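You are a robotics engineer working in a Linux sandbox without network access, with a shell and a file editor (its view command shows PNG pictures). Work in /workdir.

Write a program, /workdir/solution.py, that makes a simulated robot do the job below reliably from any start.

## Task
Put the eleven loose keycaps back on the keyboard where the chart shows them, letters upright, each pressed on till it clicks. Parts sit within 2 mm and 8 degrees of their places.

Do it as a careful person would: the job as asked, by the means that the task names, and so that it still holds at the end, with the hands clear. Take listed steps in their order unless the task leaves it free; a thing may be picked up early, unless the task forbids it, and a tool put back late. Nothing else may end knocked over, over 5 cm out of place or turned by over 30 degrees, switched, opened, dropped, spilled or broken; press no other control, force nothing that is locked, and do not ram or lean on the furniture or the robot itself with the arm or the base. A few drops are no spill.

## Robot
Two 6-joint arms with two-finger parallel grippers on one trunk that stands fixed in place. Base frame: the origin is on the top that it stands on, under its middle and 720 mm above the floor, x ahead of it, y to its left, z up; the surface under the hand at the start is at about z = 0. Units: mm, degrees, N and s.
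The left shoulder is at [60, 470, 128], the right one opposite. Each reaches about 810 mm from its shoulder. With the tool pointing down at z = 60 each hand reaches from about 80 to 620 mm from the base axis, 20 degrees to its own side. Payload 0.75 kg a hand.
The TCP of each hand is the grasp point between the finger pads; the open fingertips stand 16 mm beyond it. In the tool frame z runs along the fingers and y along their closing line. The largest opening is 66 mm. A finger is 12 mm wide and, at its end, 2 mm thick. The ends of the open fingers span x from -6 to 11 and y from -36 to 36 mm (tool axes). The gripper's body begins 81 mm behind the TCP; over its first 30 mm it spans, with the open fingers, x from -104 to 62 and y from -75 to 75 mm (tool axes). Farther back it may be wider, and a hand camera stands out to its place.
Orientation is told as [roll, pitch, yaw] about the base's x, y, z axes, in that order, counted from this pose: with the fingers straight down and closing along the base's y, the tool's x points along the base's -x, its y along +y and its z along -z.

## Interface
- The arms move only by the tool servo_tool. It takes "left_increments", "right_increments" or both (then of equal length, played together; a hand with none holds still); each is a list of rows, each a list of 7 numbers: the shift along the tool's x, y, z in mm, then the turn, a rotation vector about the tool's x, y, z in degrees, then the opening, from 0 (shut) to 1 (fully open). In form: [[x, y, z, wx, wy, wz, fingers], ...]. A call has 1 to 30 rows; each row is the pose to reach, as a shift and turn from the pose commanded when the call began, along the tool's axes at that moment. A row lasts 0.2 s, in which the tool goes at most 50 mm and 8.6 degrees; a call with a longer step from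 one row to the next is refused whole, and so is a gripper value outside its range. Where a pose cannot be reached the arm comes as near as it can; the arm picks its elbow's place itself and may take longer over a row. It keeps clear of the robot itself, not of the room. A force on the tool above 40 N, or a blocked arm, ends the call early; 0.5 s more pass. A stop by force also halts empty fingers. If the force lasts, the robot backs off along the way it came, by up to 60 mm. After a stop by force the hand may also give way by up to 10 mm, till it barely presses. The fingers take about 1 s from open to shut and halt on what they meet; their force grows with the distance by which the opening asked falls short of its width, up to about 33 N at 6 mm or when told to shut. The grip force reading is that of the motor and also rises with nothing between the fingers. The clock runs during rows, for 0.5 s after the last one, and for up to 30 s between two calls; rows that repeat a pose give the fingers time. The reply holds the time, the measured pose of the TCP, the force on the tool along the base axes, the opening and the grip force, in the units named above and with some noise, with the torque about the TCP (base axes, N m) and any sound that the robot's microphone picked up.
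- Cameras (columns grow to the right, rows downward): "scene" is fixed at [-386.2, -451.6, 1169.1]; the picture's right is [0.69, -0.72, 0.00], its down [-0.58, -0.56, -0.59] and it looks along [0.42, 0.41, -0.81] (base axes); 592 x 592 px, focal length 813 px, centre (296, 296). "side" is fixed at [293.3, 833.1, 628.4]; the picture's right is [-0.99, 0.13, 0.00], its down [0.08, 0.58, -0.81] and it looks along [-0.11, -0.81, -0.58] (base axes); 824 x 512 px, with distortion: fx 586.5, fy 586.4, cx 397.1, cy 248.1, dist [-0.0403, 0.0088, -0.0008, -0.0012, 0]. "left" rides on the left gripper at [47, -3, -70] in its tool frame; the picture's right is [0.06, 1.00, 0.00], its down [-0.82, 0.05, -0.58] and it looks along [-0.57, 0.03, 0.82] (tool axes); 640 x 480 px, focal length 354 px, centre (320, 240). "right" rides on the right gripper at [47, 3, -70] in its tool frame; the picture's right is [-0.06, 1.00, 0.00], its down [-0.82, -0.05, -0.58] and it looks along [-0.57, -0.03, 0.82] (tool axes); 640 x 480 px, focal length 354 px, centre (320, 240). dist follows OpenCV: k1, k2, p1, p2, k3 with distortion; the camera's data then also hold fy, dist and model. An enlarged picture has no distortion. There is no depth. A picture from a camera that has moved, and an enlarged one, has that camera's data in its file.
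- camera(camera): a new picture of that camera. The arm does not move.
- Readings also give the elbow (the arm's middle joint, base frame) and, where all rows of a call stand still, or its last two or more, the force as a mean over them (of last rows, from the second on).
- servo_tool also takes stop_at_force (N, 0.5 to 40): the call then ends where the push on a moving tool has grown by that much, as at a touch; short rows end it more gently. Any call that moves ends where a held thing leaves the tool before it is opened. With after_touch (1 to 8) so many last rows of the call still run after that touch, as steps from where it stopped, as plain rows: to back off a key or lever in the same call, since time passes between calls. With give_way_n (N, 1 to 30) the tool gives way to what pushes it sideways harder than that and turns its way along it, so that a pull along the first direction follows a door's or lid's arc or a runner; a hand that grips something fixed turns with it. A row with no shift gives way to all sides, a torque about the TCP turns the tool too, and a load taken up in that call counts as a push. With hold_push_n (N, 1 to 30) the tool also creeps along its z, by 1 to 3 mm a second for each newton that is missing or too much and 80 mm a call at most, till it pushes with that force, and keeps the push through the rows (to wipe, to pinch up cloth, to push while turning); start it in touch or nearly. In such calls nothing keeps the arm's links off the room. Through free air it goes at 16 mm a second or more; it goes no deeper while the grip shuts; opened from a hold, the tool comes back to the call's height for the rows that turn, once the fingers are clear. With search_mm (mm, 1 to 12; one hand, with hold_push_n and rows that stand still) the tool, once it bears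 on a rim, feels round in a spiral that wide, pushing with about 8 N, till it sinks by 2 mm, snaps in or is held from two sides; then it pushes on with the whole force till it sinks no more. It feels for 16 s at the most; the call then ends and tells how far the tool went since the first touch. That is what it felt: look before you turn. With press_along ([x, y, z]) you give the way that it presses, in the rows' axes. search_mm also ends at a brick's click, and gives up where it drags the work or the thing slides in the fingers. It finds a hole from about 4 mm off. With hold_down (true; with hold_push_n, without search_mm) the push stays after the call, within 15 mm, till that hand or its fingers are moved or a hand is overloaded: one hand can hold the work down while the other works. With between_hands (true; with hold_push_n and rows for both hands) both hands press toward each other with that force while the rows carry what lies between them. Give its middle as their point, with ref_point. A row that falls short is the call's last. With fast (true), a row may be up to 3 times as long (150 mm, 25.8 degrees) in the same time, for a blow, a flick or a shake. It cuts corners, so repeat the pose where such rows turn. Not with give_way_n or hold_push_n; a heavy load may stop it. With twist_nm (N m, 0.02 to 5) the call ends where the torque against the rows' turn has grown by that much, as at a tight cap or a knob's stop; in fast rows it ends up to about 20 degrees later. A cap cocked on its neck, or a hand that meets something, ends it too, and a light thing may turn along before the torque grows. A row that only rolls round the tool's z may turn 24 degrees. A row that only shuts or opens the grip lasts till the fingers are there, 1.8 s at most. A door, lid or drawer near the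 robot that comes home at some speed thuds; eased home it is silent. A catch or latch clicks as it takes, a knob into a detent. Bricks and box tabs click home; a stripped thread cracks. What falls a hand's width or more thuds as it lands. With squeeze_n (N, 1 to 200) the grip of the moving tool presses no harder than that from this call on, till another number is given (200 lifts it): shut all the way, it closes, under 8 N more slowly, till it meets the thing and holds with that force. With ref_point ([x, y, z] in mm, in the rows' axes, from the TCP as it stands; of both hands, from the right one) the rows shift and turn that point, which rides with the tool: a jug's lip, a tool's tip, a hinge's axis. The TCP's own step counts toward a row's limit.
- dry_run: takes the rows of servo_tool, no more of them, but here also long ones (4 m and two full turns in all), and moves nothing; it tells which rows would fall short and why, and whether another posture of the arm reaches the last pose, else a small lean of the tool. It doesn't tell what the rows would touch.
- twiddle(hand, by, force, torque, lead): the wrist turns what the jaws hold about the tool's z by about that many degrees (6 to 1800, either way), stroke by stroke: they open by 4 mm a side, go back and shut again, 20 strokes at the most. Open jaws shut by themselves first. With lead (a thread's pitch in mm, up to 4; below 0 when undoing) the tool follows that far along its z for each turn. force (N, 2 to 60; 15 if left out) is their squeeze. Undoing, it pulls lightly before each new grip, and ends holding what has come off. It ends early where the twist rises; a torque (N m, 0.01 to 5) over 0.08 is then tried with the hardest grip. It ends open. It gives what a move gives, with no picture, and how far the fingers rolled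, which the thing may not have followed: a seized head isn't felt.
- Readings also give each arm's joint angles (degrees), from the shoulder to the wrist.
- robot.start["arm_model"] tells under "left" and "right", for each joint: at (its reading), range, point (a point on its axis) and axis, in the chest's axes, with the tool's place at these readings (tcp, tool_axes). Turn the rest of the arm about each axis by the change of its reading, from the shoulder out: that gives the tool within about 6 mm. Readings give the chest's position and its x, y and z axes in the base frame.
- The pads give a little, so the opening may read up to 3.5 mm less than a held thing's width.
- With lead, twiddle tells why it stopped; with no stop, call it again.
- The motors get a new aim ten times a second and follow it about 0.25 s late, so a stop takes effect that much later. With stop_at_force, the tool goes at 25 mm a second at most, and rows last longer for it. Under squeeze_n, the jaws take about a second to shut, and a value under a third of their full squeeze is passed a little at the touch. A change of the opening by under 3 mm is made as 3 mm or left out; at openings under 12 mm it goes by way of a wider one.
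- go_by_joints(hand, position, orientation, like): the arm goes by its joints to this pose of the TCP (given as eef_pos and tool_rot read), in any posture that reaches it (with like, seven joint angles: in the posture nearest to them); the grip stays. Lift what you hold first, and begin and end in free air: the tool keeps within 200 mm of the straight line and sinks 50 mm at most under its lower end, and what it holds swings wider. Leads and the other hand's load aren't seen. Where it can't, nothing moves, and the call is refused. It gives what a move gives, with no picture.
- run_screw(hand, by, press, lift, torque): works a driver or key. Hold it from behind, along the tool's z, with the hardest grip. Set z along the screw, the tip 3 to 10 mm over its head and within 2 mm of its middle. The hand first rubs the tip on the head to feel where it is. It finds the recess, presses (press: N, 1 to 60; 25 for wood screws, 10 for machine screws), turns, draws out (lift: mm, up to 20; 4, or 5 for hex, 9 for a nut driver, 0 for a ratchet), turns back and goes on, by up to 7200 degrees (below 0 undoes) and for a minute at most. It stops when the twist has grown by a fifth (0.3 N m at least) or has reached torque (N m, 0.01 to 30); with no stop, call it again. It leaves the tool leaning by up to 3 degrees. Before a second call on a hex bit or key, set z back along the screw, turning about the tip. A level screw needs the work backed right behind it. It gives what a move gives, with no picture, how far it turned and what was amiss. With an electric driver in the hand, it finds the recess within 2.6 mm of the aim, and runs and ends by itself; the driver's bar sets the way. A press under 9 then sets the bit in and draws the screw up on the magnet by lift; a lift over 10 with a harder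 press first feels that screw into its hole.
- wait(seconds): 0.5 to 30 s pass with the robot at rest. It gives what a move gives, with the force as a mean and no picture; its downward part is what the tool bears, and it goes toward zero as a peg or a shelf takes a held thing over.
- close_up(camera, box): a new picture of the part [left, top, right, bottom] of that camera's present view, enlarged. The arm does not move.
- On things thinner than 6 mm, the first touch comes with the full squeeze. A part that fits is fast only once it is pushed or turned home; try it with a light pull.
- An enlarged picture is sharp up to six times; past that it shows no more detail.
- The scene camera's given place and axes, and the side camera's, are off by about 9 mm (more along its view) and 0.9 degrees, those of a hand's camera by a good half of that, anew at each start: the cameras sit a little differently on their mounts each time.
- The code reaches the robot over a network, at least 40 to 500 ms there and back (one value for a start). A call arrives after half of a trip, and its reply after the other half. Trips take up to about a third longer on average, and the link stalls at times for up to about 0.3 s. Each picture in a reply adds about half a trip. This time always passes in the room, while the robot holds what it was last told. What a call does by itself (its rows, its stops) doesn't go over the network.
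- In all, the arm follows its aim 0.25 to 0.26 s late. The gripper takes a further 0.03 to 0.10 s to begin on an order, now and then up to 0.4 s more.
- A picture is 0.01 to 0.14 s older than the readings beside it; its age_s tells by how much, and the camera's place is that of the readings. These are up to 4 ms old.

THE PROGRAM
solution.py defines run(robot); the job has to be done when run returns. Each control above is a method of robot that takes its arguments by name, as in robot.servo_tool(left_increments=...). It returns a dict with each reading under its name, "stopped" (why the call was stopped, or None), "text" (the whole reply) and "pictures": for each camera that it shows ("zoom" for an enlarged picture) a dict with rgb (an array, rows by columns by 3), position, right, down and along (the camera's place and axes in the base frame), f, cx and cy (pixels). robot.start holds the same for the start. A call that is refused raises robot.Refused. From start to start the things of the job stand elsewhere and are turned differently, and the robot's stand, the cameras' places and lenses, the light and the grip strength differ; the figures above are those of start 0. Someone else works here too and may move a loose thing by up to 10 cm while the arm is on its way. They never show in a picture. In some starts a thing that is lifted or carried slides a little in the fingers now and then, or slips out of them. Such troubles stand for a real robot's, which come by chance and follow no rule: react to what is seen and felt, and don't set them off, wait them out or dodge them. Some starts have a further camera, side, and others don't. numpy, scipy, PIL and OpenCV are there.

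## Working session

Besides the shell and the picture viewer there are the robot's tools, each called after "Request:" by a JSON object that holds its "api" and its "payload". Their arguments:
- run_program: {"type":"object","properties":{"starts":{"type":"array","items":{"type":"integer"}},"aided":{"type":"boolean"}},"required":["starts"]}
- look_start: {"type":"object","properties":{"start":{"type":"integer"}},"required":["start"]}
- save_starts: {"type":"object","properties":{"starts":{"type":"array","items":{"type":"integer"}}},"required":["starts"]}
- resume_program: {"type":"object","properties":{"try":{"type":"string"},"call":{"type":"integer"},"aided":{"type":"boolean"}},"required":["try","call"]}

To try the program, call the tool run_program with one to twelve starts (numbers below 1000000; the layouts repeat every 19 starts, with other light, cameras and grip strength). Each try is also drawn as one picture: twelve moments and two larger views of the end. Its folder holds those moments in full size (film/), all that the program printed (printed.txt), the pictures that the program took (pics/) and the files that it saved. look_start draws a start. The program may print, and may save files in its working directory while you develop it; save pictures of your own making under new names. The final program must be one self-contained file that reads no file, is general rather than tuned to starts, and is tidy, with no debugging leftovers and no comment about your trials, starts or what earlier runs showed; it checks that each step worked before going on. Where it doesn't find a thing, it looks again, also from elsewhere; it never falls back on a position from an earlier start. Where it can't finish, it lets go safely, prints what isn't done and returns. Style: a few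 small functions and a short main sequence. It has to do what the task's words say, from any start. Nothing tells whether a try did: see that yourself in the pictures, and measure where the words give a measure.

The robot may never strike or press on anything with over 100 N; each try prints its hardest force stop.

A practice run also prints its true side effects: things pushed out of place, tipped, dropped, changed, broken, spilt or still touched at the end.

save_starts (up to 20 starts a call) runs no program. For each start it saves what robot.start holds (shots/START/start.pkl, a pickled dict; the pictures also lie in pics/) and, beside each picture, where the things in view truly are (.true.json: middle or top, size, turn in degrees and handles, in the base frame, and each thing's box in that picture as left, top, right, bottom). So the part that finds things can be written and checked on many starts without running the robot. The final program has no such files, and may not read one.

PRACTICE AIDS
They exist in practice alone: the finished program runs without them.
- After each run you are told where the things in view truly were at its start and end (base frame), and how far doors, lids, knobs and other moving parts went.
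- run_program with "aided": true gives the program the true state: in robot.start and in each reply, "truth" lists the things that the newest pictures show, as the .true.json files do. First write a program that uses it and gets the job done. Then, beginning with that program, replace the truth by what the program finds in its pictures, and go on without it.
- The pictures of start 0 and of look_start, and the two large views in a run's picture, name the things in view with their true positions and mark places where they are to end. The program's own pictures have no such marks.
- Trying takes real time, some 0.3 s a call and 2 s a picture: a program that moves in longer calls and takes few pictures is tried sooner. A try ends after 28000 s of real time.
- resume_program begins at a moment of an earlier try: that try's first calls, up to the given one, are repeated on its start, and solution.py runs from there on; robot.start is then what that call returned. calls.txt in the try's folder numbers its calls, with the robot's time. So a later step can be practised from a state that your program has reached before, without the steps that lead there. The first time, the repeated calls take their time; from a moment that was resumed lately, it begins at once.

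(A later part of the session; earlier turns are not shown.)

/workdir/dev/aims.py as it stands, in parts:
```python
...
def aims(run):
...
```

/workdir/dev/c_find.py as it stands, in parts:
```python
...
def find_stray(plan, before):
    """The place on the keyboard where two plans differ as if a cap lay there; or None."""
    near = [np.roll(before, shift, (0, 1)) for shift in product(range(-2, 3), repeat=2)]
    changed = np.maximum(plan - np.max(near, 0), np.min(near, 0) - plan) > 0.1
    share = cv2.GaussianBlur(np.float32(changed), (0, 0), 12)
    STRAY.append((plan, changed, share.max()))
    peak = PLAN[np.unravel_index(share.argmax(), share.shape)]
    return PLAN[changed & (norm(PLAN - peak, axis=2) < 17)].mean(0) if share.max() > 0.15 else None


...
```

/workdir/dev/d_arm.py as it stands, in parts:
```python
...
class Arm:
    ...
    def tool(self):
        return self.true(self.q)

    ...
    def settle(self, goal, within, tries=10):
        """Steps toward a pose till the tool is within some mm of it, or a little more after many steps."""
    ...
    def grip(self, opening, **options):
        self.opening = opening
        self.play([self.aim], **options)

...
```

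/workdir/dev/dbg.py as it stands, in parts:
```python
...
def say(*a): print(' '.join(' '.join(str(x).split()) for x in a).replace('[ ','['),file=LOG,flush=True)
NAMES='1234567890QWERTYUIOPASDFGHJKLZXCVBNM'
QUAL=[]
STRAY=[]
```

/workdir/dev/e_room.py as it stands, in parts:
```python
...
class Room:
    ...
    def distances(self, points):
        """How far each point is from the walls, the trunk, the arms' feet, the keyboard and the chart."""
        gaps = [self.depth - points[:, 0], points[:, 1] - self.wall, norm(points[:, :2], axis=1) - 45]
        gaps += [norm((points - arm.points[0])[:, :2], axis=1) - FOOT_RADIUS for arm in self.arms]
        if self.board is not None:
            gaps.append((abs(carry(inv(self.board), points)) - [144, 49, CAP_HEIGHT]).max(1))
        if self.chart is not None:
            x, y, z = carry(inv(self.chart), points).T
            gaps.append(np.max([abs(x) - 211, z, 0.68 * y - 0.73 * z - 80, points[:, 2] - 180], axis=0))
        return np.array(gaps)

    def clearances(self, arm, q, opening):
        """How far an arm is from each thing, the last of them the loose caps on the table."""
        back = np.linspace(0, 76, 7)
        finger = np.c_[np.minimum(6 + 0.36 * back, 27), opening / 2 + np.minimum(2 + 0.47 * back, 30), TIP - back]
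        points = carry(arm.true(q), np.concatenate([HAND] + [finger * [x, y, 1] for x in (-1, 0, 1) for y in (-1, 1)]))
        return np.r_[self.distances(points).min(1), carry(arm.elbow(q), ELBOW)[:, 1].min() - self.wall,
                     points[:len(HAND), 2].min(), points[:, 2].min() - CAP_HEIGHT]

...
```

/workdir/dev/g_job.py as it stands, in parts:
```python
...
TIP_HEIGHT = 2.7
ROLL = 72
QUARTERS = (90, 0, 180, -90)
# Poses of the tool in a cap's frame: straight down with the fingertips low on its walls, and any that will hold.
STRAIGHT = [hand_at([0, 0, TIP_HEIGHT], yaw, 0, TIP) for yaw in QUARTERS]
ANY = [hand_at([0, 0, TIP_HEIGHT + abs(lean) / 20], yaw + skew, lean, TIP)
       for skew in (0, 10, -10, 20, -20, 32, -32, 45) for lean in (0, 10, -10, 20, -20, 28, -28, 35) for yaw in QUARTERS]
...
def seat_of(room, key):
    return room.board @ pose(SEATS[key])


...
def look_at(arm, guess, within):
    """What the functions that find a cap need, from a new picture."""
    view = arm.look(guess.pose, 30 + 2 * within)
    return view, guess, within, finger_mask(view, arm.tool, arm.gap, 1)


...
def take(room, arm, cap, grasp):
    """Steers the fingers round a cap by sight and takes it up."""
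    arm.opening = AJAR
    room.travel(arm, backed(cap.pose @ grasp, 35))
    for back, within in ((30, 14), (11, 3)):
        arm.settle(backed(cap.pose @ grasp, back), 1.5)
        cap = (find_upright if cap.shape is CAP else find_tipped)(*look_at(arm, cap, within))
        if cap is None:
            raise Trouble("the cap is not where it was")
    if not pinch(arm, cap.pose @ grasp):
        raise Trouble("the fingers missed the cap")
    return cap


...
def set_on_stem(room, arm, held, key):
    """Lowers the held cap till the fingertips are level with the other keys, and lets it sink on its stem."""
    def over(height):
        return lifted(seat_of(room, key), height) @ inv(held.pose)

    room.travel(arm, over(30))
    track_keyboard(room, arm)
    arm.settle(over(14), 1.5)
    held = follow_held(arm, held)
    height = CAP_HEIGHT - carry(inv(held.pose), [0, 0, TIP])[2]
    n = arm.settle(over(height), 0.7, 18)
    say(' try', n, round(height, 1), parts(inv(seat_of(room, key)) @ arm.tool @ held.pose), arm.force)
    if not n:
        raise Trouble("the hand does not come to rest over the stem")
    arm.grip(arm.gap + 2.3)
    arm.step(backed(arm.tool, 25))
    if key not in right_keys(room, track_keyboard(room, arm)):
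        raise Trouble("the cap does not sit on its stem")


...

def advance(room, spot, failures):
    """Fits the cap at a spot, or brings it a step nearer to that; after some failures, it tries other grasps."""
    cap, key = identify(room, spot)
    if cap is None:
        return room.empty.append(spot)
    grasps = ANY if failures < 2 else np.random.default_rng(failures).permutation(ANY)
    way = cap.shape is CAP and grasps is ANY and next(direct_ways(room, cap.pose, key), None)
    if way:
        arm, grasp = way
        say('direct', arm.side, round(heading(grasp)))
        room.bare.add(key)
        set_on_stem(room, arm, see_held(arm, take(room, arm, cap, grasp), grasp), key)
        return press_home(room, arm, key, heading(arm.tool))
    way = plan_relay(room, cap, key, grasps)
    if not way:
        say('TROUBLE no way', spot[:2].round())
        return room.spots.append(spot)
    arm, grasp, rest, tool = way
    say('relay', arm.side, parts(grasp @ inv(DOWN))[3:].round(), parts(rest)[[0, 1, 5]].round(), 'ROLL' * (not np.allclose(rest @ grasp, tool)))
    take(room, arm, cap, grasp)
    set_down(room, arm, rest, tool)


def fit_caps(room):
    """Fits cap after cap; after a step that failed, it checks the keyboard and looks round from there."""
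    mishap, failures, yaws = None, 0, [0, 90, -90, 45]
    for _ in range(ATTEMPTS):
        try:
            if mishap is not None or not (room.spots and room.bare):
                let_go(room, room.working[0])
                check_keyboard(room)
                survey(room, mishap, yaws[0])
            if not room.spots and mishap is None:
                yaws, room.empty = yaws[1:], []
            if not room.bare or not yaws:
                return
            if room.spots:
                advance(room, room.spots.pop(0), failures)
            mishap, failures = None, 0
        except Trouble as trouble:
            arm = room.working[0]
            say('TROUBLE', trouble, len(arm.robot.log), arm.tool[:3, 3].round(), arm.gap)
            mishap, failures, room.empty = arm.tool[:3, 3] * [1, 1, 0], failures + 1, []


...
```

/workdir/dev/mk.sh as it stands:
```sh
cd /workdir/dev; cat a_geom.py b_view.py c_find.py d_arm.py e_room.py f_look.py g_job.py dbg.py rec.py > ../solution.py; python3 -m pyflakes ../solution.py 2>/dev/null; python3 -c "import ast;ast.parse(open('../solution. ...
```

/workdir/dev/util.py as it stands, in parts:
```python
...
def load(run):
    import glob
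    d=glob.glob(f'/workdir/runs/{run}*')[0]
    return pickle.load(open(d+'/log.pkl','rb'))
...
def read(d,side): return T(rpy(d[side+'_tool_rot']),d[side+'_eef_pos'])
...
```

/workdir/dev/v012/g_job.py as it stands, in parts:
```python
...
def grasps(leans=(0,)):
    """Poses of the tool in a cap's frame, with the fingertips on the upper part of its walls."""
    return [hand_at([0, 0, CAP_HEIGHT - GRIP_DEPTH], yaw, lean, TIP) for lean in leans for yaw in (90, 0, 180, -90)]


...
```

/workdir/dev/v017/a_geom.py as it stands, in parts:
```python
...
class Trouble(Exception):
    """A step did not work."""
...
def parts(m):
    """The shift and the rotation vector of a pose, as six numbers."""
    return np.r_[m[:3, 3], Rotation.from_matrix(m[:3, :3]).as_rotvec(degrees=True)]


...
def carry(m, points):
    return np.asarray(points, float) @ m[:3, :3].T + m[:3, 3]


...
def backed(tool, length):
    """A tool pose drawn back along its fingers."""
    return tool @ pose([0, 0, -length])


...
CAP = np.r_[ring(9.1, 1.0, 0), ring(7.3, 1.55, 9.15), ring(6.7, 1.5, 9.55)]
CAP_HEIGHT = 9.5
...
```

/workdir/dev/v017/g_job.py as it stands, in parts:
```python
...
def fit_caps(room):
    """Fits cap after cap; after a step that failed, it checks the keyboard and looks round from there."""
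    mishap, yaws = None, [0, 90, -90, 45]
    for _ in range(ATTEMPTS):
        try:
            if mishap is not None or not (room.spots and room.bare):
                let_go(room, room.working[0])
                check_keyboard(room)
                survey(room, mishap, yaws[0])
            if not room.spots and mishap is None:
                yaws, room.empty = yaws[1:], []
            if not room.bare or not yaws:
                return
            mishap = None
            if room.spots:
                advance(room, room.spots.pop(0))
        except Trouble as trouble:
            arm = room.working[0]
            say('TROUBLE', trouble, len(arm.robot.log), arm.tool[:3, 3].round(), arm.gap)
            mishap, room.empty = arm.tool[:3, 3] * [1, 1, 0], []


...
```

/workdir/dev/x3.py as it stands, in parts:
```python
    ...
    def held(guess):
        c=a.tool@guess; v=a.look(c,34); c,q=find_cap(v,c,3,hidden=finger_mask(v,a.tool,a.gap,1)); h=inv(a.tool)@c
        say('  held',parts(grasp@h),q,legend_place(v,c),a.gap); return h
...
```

View /tmp/a.png

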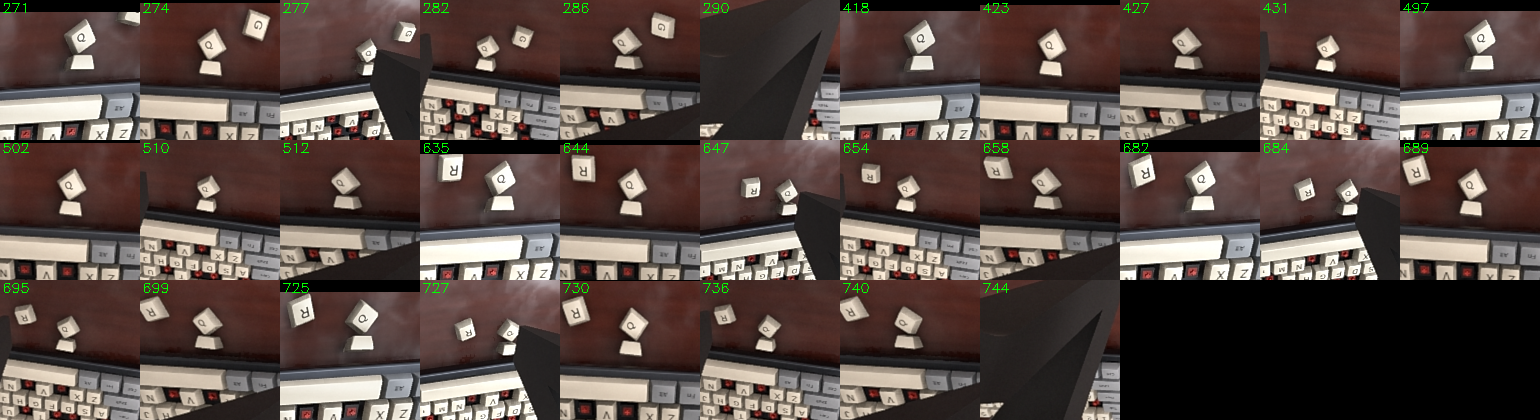

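```bash
cd /workdir/dev; python3 - <<'E'
def sub(f,a,b,n=1):
    s=open(f).read(); assert s.count(a)>=1,(f,a); open(f,'w').write(s.replace(a,b,n))
sub('c_find.py','share.max() > 0.15','share.max() > 0.22')
sub('e_room.py','''            gaps.append((abs(carry(inv(self.board), points)) - [144, 49, CAP_HEIGHT]).max(1))''','''            x, y, z = carry(inv(self.board), points).T
            gaps.append(np.maximum(np.maximum(abs(x) - 144, abs(y) - 49) + np.maximum(z, 0), z - CAP_HEIGHT))''')
sub('e_room.py','np.linspace(0, 76, 7)','np.linspace(0, 76, 9)')
sub('g_job.py','''    for back, within in ((30, 14), (11, 3)):
        arm.settle(backed(cap.pose @ grasp, back), 1.5)
        cap = (find_upright if cap.shape is CAP else find_tipped)(*look_at(arm, cap, within))
        if cap is None:
            raise Trouble("the cap is not where it was")
''','''    find = find_upright if cap.shape is CAP else find_tipped
    arm.settle(backed(cap.pose @ grasp, 30), 2)
    cap = find(*look_at(arm, cap, 14))
    if cap is None:
        raise Trouble("the cap is not where it was")
    arm.settle(backed(cap.pose @ grasp, 11), 1.5)
    cap = find(*look_at(arm, cap, 3)) or cap
''')
sub('g_job.py','''def advance(room, spot, failures):
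    """Fits the cap at a spot, or brings it a step nearer to that; after some failures, it tries other grasps."""''','''def advance(room, spot, attempt):
    """Fits the cap at a spot, or brings it a step nearer to that; from the third attempt on, by other grasps."""''')
sub('g_job.py','''    grasps = ANY if failures < 2 else np.random.default_rng(failures).permutation(ANY)''','''    grasps = ANY if attempt < 3 else [*np.random.default_rng(attempt).permutation(ANY[:52]), *ANY[52:]]''')
sub('g_job.py','''        return room.spots.append(spot)''','''        return room.empty.append(spot)''')
sub('g_job.py','''    mishap, failures, yaws = None, 0, [0, 90, -90, 45]''','''    mishap, attempt, yaws = None, 0, [0, 90, -90, 45]''')
sub('g_job.py','''                advance(room, room.spots.pop(0), failures)
            mishap, failures = None, 0''','''                attempt += 1
                advance(room, room.spots.pop(0), attempt)
            mishap, attempt = None, 0''')
sub('g_job.py','''mishap, failures, room.empty = arm.tool[:3, 3] * [1, 1, 0], failures + 1, []''','''mishap, room.empty = arm.tool[:3, 3] * [1, 1, 0], []''')
sub('g_job.py','height = CAP_HEIGHT - carry','height = CAP_HEIGHT + DROP - carry')
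sub('g_job.py','''    arm.grip(arm.gap + 2.3)
''','''    arm.grip(arm.gap + 2.3)
    say(' open', parts(inv(seat_of(room, key)) @ arm.tool @ held.pose)[:3], arm.gap)
''')
sub('g_job.py','''ROLL = 72
''','''ROLL = 72
DROP = 3.5
''')
sub('g_job.py','arm.settle(over(14), 1.5)','arm.settle(over(16), 2)')
E
sh mk.sh
```

```text
(no output)
```

Request:
{"api": "run_program", "payload": {"starts": [3,11,13,14], "aided": true}}

```text
start 3: the program ran to its end; ended at 997 s after 757 calls; force stops 0; side effects: none; picture: runs/020_start3/film.png
truly, at the start (base frame, mm): keycap middle [143.0, -260.0, 5.0], turned -60.0 degrees; keycap middle [414.0, 338.0, 5.0], turned 53.0 degrees; keycap middle [224.0, 256.0, 5.0], turned 93.0 degrees; keycap middle [292.0, -159.0, 5.0], turned -138.0 degrees; keycap middle [255.0, -200.0, 5.0], turned 33.0 degrees; keycap middle [350.0, 253.0, 5.0], turned 41.0 degrees; keycap middle [201.0, -252.0, 5.0], turned -13.0 degrees; keycap middle [61.0, 214.0, 5.0], turned 154.0 degrees; keycap middle [144.0, 136.0, 5.0], turned 15.0 degrees; keycap middle [398.0, -204.0, 5.0], turned -132.0 degrees; keycap middle [124.0, -81.0, 5.0], turned 78.0 degrees; layout chart middle [488.0, 83.0, 89.0], turned -88.0 degrees; keyboard middle [242.0, 40.0, 16.0], turned -90.0 degrees
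truly, at the end (base frame, mm): keycap middle [261.0, 145.0, 27.0], turned -90.0 degrees; keycap middle [261.0, 107.0, 27.0], turned -90.0 degrees; keycap middle [261.0, 88.0, 27.0], turned -90.0 degrees; keycap middle [261.0, 50.0, 27.0], turned -91.0 degrees; keycap middle [261.0, -27.0, 27.0], turned -90.0 degrees; keycap middle [242.0, 140.0, 27.0], turned -90.0 degrees; keycap middle [242.0, 83.0, 27.0], turned -89.0 degrees; keycap middle [242.0, 64.0, 27.0], turned -89.0 degrees; keycap middle [242.0, 7.0, 27.0], turned -89.0 degrees; keycap middle [223.0, 92.0, 27.0], turned -90.0 degrees; keycap middle [223.0, 54.0, 27.0], turned -93.0 degrees; layout chart middle [488.0, 83.0, 89.0], turned -88.0 degrees; keyboard middle [242.0, 40.0, 16.0], turned -90.0 degrees

start 11: the program ran to its end; ended at 597 s after 485 calls; force stops 0; side effects: none; picture: runs/020_start11/film.png
truly, at the start (base frame, mm): keycap middle [318.0, -196.0, 5.0], turned 2.0 degrees; keycap middle [473.0, 261.0, 5.0], turned -111.0 degrees; keycap middle [229.0, 281.0, 5.0], turned 134.0 degrees; keycap middle [234.0, -146.0, 5.0], turned 171.0 degrees; keycap middle [217.0, -392.0, 5.0], turned 49.0 degrees; keycap middle [356.0, 168.0, 5.0], turned -136.0 degrees; keycap middle [343.0, -140.0, 5.0], turned 6.0 degrees; keycap middle [40.0, 214.0, 5.0], turned 111.0 degrees; keycap middle [160.0, 156.0, 5.0], turned 111.0 degrees; keycap middle [289.0, -160.0, 5.0], turned 18.0 degrees; keycap middle [113.0, -230.0, 5.0], turned 34.0 degrees; keyboard middle [242.0, 40.0, 16.0], turned -90.0 degrees; layout chart middle [495.0, -6.0, 89.0], turned -82.0 degrees
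truly, at the end (base frame, mm): keycap middle [261.0, 145.0, 27.0], turned -90.0 degrees; keycap middle [261.0, 107.0, 27.0], turned -90.0 degrees; keycap middle [261.0, 88.0, 27.0], turned -91.0 degrees; keycap middle [261.0, 50.0, 27.0], turned -90.0 degrees; keycap middle [261.0, -27.0, 27.0], turned -90.0 degrees; keycap middle [242.0, 140.0, 27.0], turned -90.0 degrees; keycap middle [242.0, 83.0, 27.0], turned -90.0 degrees; keycap middle [242.0, 64.0, 27.0], turned -90.0 degrees; keycap middle [242.0, 7.0, 27.0], turned -91.0 degrees; keycap middle [223.0, 92.0, 27.0], turned -90.0 degrees; keycap middle [223.0, 54.0, 27.0], turned -92.0 degrees; keyboard middle [242.0, 40.0, 16.0], turned -90.0 degrees

start 13: the program ran to its end; ended at 786 s after 546 calls; force stops 0; side effects: none; picture: runs/020_start13/film.png
truly, at the start (base frame, mm): keycap middle [237.0, -296.0, 5.0], turned -154.0 degrees; keycap middle [264.0, 340.0, 5.0], turned 156.0 degrees; keycap middle [131.0, 341.0, 5.0], turned -34.0 degrees; keycap middle [374.0, -202.0, 5.0], turned 29.0 degrees; keycap middle [244.0, -453.0, 5.0], turned -84.0 degrees; keycap middle [158.0, 169.0, 5.0], turned 82.0 degrees; keycap middle [162.0, -288.0, 5.0], turned 0.0 degrees; keycap middle [207.0, 349.0, 5.0], turned -177.0 degrees; keycap middle [90.0, 189.0, 5.0], turned 143.0 degrees; keycap middle [358.0, -271.0, 5.0], turned -32.0 degrees; keycap middle [116.0, -270.0, 5.0], turned 94.0 degrees; keyboard middle [242.0, -10.0, 16.0], turned -90.0 degrees; layout chart middle [450.0, 83.0, 89.0], turned -89.0 degrees
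truly, at the end (base frame, mm): keycap middle [261.0, 95.0, 27.0], turned -91.0 degrees; keycap middle [261.0, 57.0, 27.0], turned -90.0 degrees; keycap middle [261.0, 38.0, 27.0], turned -90.0 degrees; keycap middle [261.0, 0.0, 27.0], turned -91.0 degrees; keycap middle [261.0, -77.0, 27.0], turned -91.0 degrees; keycap middle [242.0, 90.0, 27.0], turned -90.0 degrees; keycap middle [242.0, 33.0, 27.0], turned -90.0 degrees; keycap middle [242.0, 14.0, 27.0], turned -90.0 degrees; keycap middle [242.0, -43.0, 27.0], turned -89.0 degrees; keycap middle [223.0, 42.0, 27.0], turned -90.0 degrees; keycap middle [223.0, 4.0, 27.0], turned -91.0 degrees; layout chart middle [450.0, 83.0, 89.0], turned -89.0 degrees

start 14: the program ran to its end; ended at 1045 s after 683 calls; force stops 0; side effects: none; picture: runs/020_start14/film.png
truly, at the start (base frame, mm): keycap middle [175.0, -97.0, 5.0], turned 160.0 degrees; keycap middle [397.0, 314.0, 5.0], turned -14.0 degrees; keycap middle [247.0, 257.0, 5.0], turned -45.0 degrees; keycap middle [363.0, -181.0, 5.0], turned 121.0 degrees; keycap middle [313.0, -318.0, 5.0], turned -105.0 degrees; keycap middle [470.0, 333.0, 5.0], turned -129.0 degrees; keycap middle [271.0, -233.0, 5.0], turned -65.0 degrees; keycap middle [307.0, 364.0, 5.0], turned 165.0 degrees; keycap middle [204.0, 137.0, 5.0], turned -178.0 degrees; keycap middle [408.0, -244.0, 5.0], turned -100.0 degrees; keycap middle [245.0, -15.0, 5.0], turned -60.0 degrees; keyboard middle [342.0, 40.0, 16.0], turned -90.0 degrees; layout chart middle [545.0, -21.0, 89.0], turned -90.0 degrees
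truly, at the end (base frame, mm): keycap middle [361.0, 145.0, 27.0], turned -89.0 degrees; keycap middle [361.0, 107.0, 27.0], turned -89.0 degrees; keycap middle [361.0, 88.0, 27.0], turned -90.0 degrees; keycap middle [361.0, 50.0, 27.0], turned -90.0 degrees; keycap middle [361.0, -27.0, 27.0], turned -90.0 degrees; keycap middle [342.0, 140.0, 27.0], turned -92.0 degrees; keycap middle [342.0, 83.0, 27.0], turned -90.0 degrees; keycap middle [342.0, 64.0, 27.0], turned -90.0 degrees; keycap middle [342.0, 7.0, 27.0], turned -90.0 degrees; keycap middle [323.0, 93.0, 27.0], turned -90.0 degrees; keycap middle [323.0, 54.0, 27.0], turned -90.0 degrees; keyboard middle [342.0, 40.0, 16.0], turned -90.0 degrees
```

```bash
cd /workdir/dev; cat > tr.sh <<'E'
# tr.sh RUN : troubles of a batch
for d in /workdir/runs/$1_*; do echo "== $(basename $d) $(grep -c '^try' $d/out.txt) tries $(grep -c '^held' $d/out.txt) held $(grep '^spots' $d/out.txt | head -1) $(grep '^LEFT' $d/out.txt)"; grep 'TROUBLE\|Error\|Trouble:\|Refused' $d/out.txt | sed 's/TROUBLE //; s/ (the readings.*one//; s/; the commanded pose is now the measured one//; s/stopped in row//; s/the force on the tool passed its limit/force/' | cut -c1-${2:-110} | uniq -w 30 | head -${3:-14}; done
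E
sh tr.sh 020; cat > cap.py <<'E'
import sys,re,glob,numpy as np
np.set_printoptions(precision=2,suppress=True,linewidth=200)
D=[]
for r in sys.argv[1:]:
  for f in sorted(glob.glob(f'/workdir/runs/{r}*/out.txt')):
    T=open(f).read().split('\n'); num=lambda l:[float(x) for x in re.findall(r'-?\d+\.?\d*',l)]
    for i,l in enumerate(T):
        if l.startswith('try') and T[i+1].startswith('open'):
            t,o=num(l),num(T[i+1]); nxt=[x for x in T[i+2:i+7] if not x.startswith('kb')][0]; ok=nxt.startswith('press')
            D.append([t[0],*t[2:5],*o[:3],ok])
            if not ok: print(f[14:-8],l[:60],T[i+1],nxt[:60])
D=np.array(D); print(len(D),'ok',D[:,-1].sum(),'steps',np.percentile(D[:,0],[50,90,100]),'z',np.percentile(D[:,3],[0,50,100]),'xy at open',np.percentile(np.hypot(D[:,4],D[:,5]),[50,90,100]),'moved',np.percentile(np.linalg.norm(D[:,4:7]-D[:,1:4],axis=1),[50,90,100]))
E
python3 cap.py 020
```

```text
== 020_start11 11 tries 11 held spots 11 11 621 LEFT []
== 020_start13 11 tries 13 held spots 11 11 631 LEFT []
 13 (right hand): the held thing left the tool 217 [310. -160. 76.] 0.0
 9 (right hand): the held thing left the tool 275 [354. -132. 83.] 0.0
== 020_start14 11 tries 13 held spots 11 11 720 LEFT []
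 3 (right hand): the held thing left the tool 218 [221. 52. 51.] 0.0
 8 (left hand): the held thing left the tool 272 [316. 54. 60.] 0.0
the cap is not where it was 290 [200. 137. 50.] 27.4
the cap does not sit well in the fingers 620 [178. 219. 31.] 15.1
== 020_start3 11 tries 16 held spots 11 11 623 LEFT []
 5 (right hand): the held thing left the tool 174 [256. -173. 55.] 0.0
the cap does not sit well in the fingers 297 [215. 260. 30.] 14.5
 2 (left hand): the held thing left the tool 499 [403. 338. 29.] 0.0
the cap is not where it was 558 [281. -181. 38.] 28.0
 6 (left hand): the held thing left the tool 597 [222. 92. 69.] 0.0
44 ok 44.0 steps [ 3. 10. 15.] z [ 5.7  11.01 13.36] xy at open [0.81 1.47 2.28] moved [0.81 2.07 3.31]
```

```bash
cd /workdir/dev; cat > aims3.py <<'E'
from aims import *
for run in sys.argv[1:]:
    out=aims(run); L=util.load(run)
    for a,b,c in zip(out,out[1:],out[2:]):
        if b[7]==0 and 0.2<c[7]<0.35 and c[0]==b[0]+1 and abs(c[3]-b[3]).max()<1e-3:
            print(c[0],c[1][0],'dx',(c[6]@(c[4]-b[4]))[:3].round(1),'dq',c[4]-b[4],'last daim',b[3]-a[3],'dt %.1f'%(c[8]-b[8]))
E
python3 aims3.py 020_start11 020_start3
```

```text
103 l dx [-0.   0.2  0.3] dq [ 0.01 -0.17  0.26 -0.05 -0.22  0.02] last daim [ 0.03 -1.62  0.01 -0.06 -0.4  -0.24] dt 1.3
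137 r dx [-0.1 -0.7  0.5] dq [ 0.04 -0.06 -0.01 -0.17  0.22 -0.02] last daim [ 0.03  1.61 -0.62 -0.06  0.64  0.03] dt 1.3
166 r dx [0.5 0.3 0.5] dq [ 0.02  0.45 -0.99 -0.17  0.64  0.56] last daim [-0.01  0.38 -0.42 -0.17  0.38  0.28] dt 1.2
208 r dx [-0.6  0.2 -0.3] dq [ 0.08  0.11 -0.14 -0.04  0.14 -0.11] last daim [ 0.13  0.17 -0.89  0.14  0.41 -0.3 ] dt 1.3
253 l dx [-0.1 -0.1 -0.2] dq [-0.05  0.01  0.03  0.16 -0.06 -0.24] last daim [-0.12  1.65  0.16  0.04 -0.25 -0.04] dt 1.2
281 r dx [-0.3 -0.8 -3.2] dq [ 0.01 -0.2   0.99 -0.03 -0.69 -0.16] last daim [ 0.08  1.5  -0.69  0.05  0.52 -0.22] dt 0.8
318 l dx [ 0.1 -0.1  0.1] dq [ 0.03 -0.01 -0.   -0.1  -0.03  0.06] last daim [ 0.08 -0.03 -0.08 -0.01 -0.25  0.08] dt 0.8
351 l dx [-0.   0.2 -0.2] dq [-0.01 -0.01  0.06 -0.   -0.05  0.19] last daim [-0.03  0.2   0.   -0.1   0.34  0.1 ] dt 1.2
387 l dx [ 0.2 -0.5 -0.5] dq [-0.02  0.08 -0.03  0.06 -0.14  0.06] last daim [ 0.05  0.22  0.16 -0.01 -0.46  0.05] dt 1.2
415 l dx [-1.3  1.4 -1.3] dq [0.03 0.19 0.01 0.09 0.43 0.08] last daim [ 0.03  0.09 -0.31 -0.01  0.58 -0.  ] dt 1.2
467 l dx [ 0.4 -0.9  1.2] dq [ 0.02 -0.15 -0.02 -0.01 -0.19  0.03] last daim [-0.09 -0.02  0.07 -0.04 -0.    0.04] dt 0.9
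119 l dx [-0.   0.3 -0.5] dq [-0.02  0.01  0.1  -0.01 -0.1   0.19] last daim [ 0.07  0.47  0.35  0.08 -1.01  0.4 ] dt 1.3
148 r dx [ 0.2 -0.1 -2.4] dq [-0.02 -0.03  0.51  0.   -0.48 -0.03] last daim [ 0.04  0.37  0.25 -0.12 -0.19  0.01] dt 1.5
203 r dx [0.2 0.6 2. ] dq [-0.01  0.01 -0.4   0.03  0.3  -0.  ] last daim [ 0.06  0.1  -0.83 -0.11  0.67  0.13] dt 1.4
238 r dx [-0.2 -0.5  0. ] dq [ 0.01 -0.09  0.17 -0.03  0.02  0.01] last daim [-0.09  1.4  -0.18 -0.09 -0.19 -0.23] dt 1.4
269 l dx [-0.3  1.7 -0.1] dq [-0.02 -0.04  0.08 -0.06  0.37 -0.19] last daim [-0.03 -0.13  0.02 -0.1   0.32 -0.25] dt 1.3
331 l dx [-0.6 -0.6 -0.8] dq [-0.02  0.06  0.07  0.31 -0.21 -0.16] last daim [-0.06  0.57  0.54  0.24 -0.84 -0.19] dt 1.3
364 l dx [-0.6  0.1 -0.8] dq [ 0.11  0.03  0.1  -0.14 -0.08  0.06] last daim [ 0.24  0.03  0.05 -0.17 -0.02  0.18] dt 1.3
476 l dx [-0.1  0.3 -0.4] dq [-0.01 -0.01  0.1  -0.   -0.09 -0.01] last daim [-0.12  0.55  0.3  -0.09 -0.49 -0.11] dt 1.4
536 r dx [-0.4  1.3 -0.6] dq [ 0.19 -0.04  0.2  -0.31 -0.56  0.25] last daim [ 0.1  -0.1  -0.12  0.01 -0.19  0.08] dt 1.3
661 l dx [0.5 0.6 0.5] dq [-0.   -0.18  0.23 -0.19 -0.13  0.04] last daim [ 0.03 -1.58  0.33 -0.09 -0.09  0.08] dt 1.4
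735 l dx [ 0.2 -0.3 -0.4] dq [-0.03  0.04  0.02  0.05 -0.15 -0.05] last daim [ 0.08  0.14  0.48 -0.22  0.02  0.03] dt 1.3
```

```bash
cd /workdir/dev; grep -l 'no click' ../runs/01[4-9]*/out.txt ../runs/020*/out.txt; cat ../runs/01[4-9]*/out.txt ../runs/020*/out.txt | grep -c '^press'; cat ../runs/01[7-9]*/out.txt ../runs/020*/out.txt | grep '^press' | python3 -c "
import sys,re,numpy as np
D=np.array([[float(x) for x in re.findall(r'-?\d+\.?\d*',l)] for l in sys.stdin]); print(np.percentile(np.hypot(D[:,0],D[:,1]),[50,90,99,100]).round(1),np.percentile(D[:,5],[0,50,90,100]))"; python3 - <<'E'
import util,collections
C=collections.Counter()
for r in ('020_start3','020_start14','018_start7','017_start18'):
    for n,kw,d in util.load(r):
        if d.get('heard'): C[str(d['heard'])]+=1
print(C)
E
cat ../runs/01[7-9]*/out.txt ../runs/020*/out.txt | grep '^down' | awk '{print $2}' | sort | uniq -c | tr '\n' ' '; cat ../runs/01[7-9]*/out.txt ../runs/020*/out.txt | grep '^mount\|^arm' | awk '{print $1,$2}' | sort | uniq -c
```

```text
98
[0.8 1.7 2.7 2.9] [ 1.   11.75 14.25 17.  ]
Counter({'snap': 41, 'thud': 1})
     91 2      65 3      27 4      16 5       6 6       7 7      22 False      96 True       1 arm 5
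     19 arm 6
     20 mount 1
```

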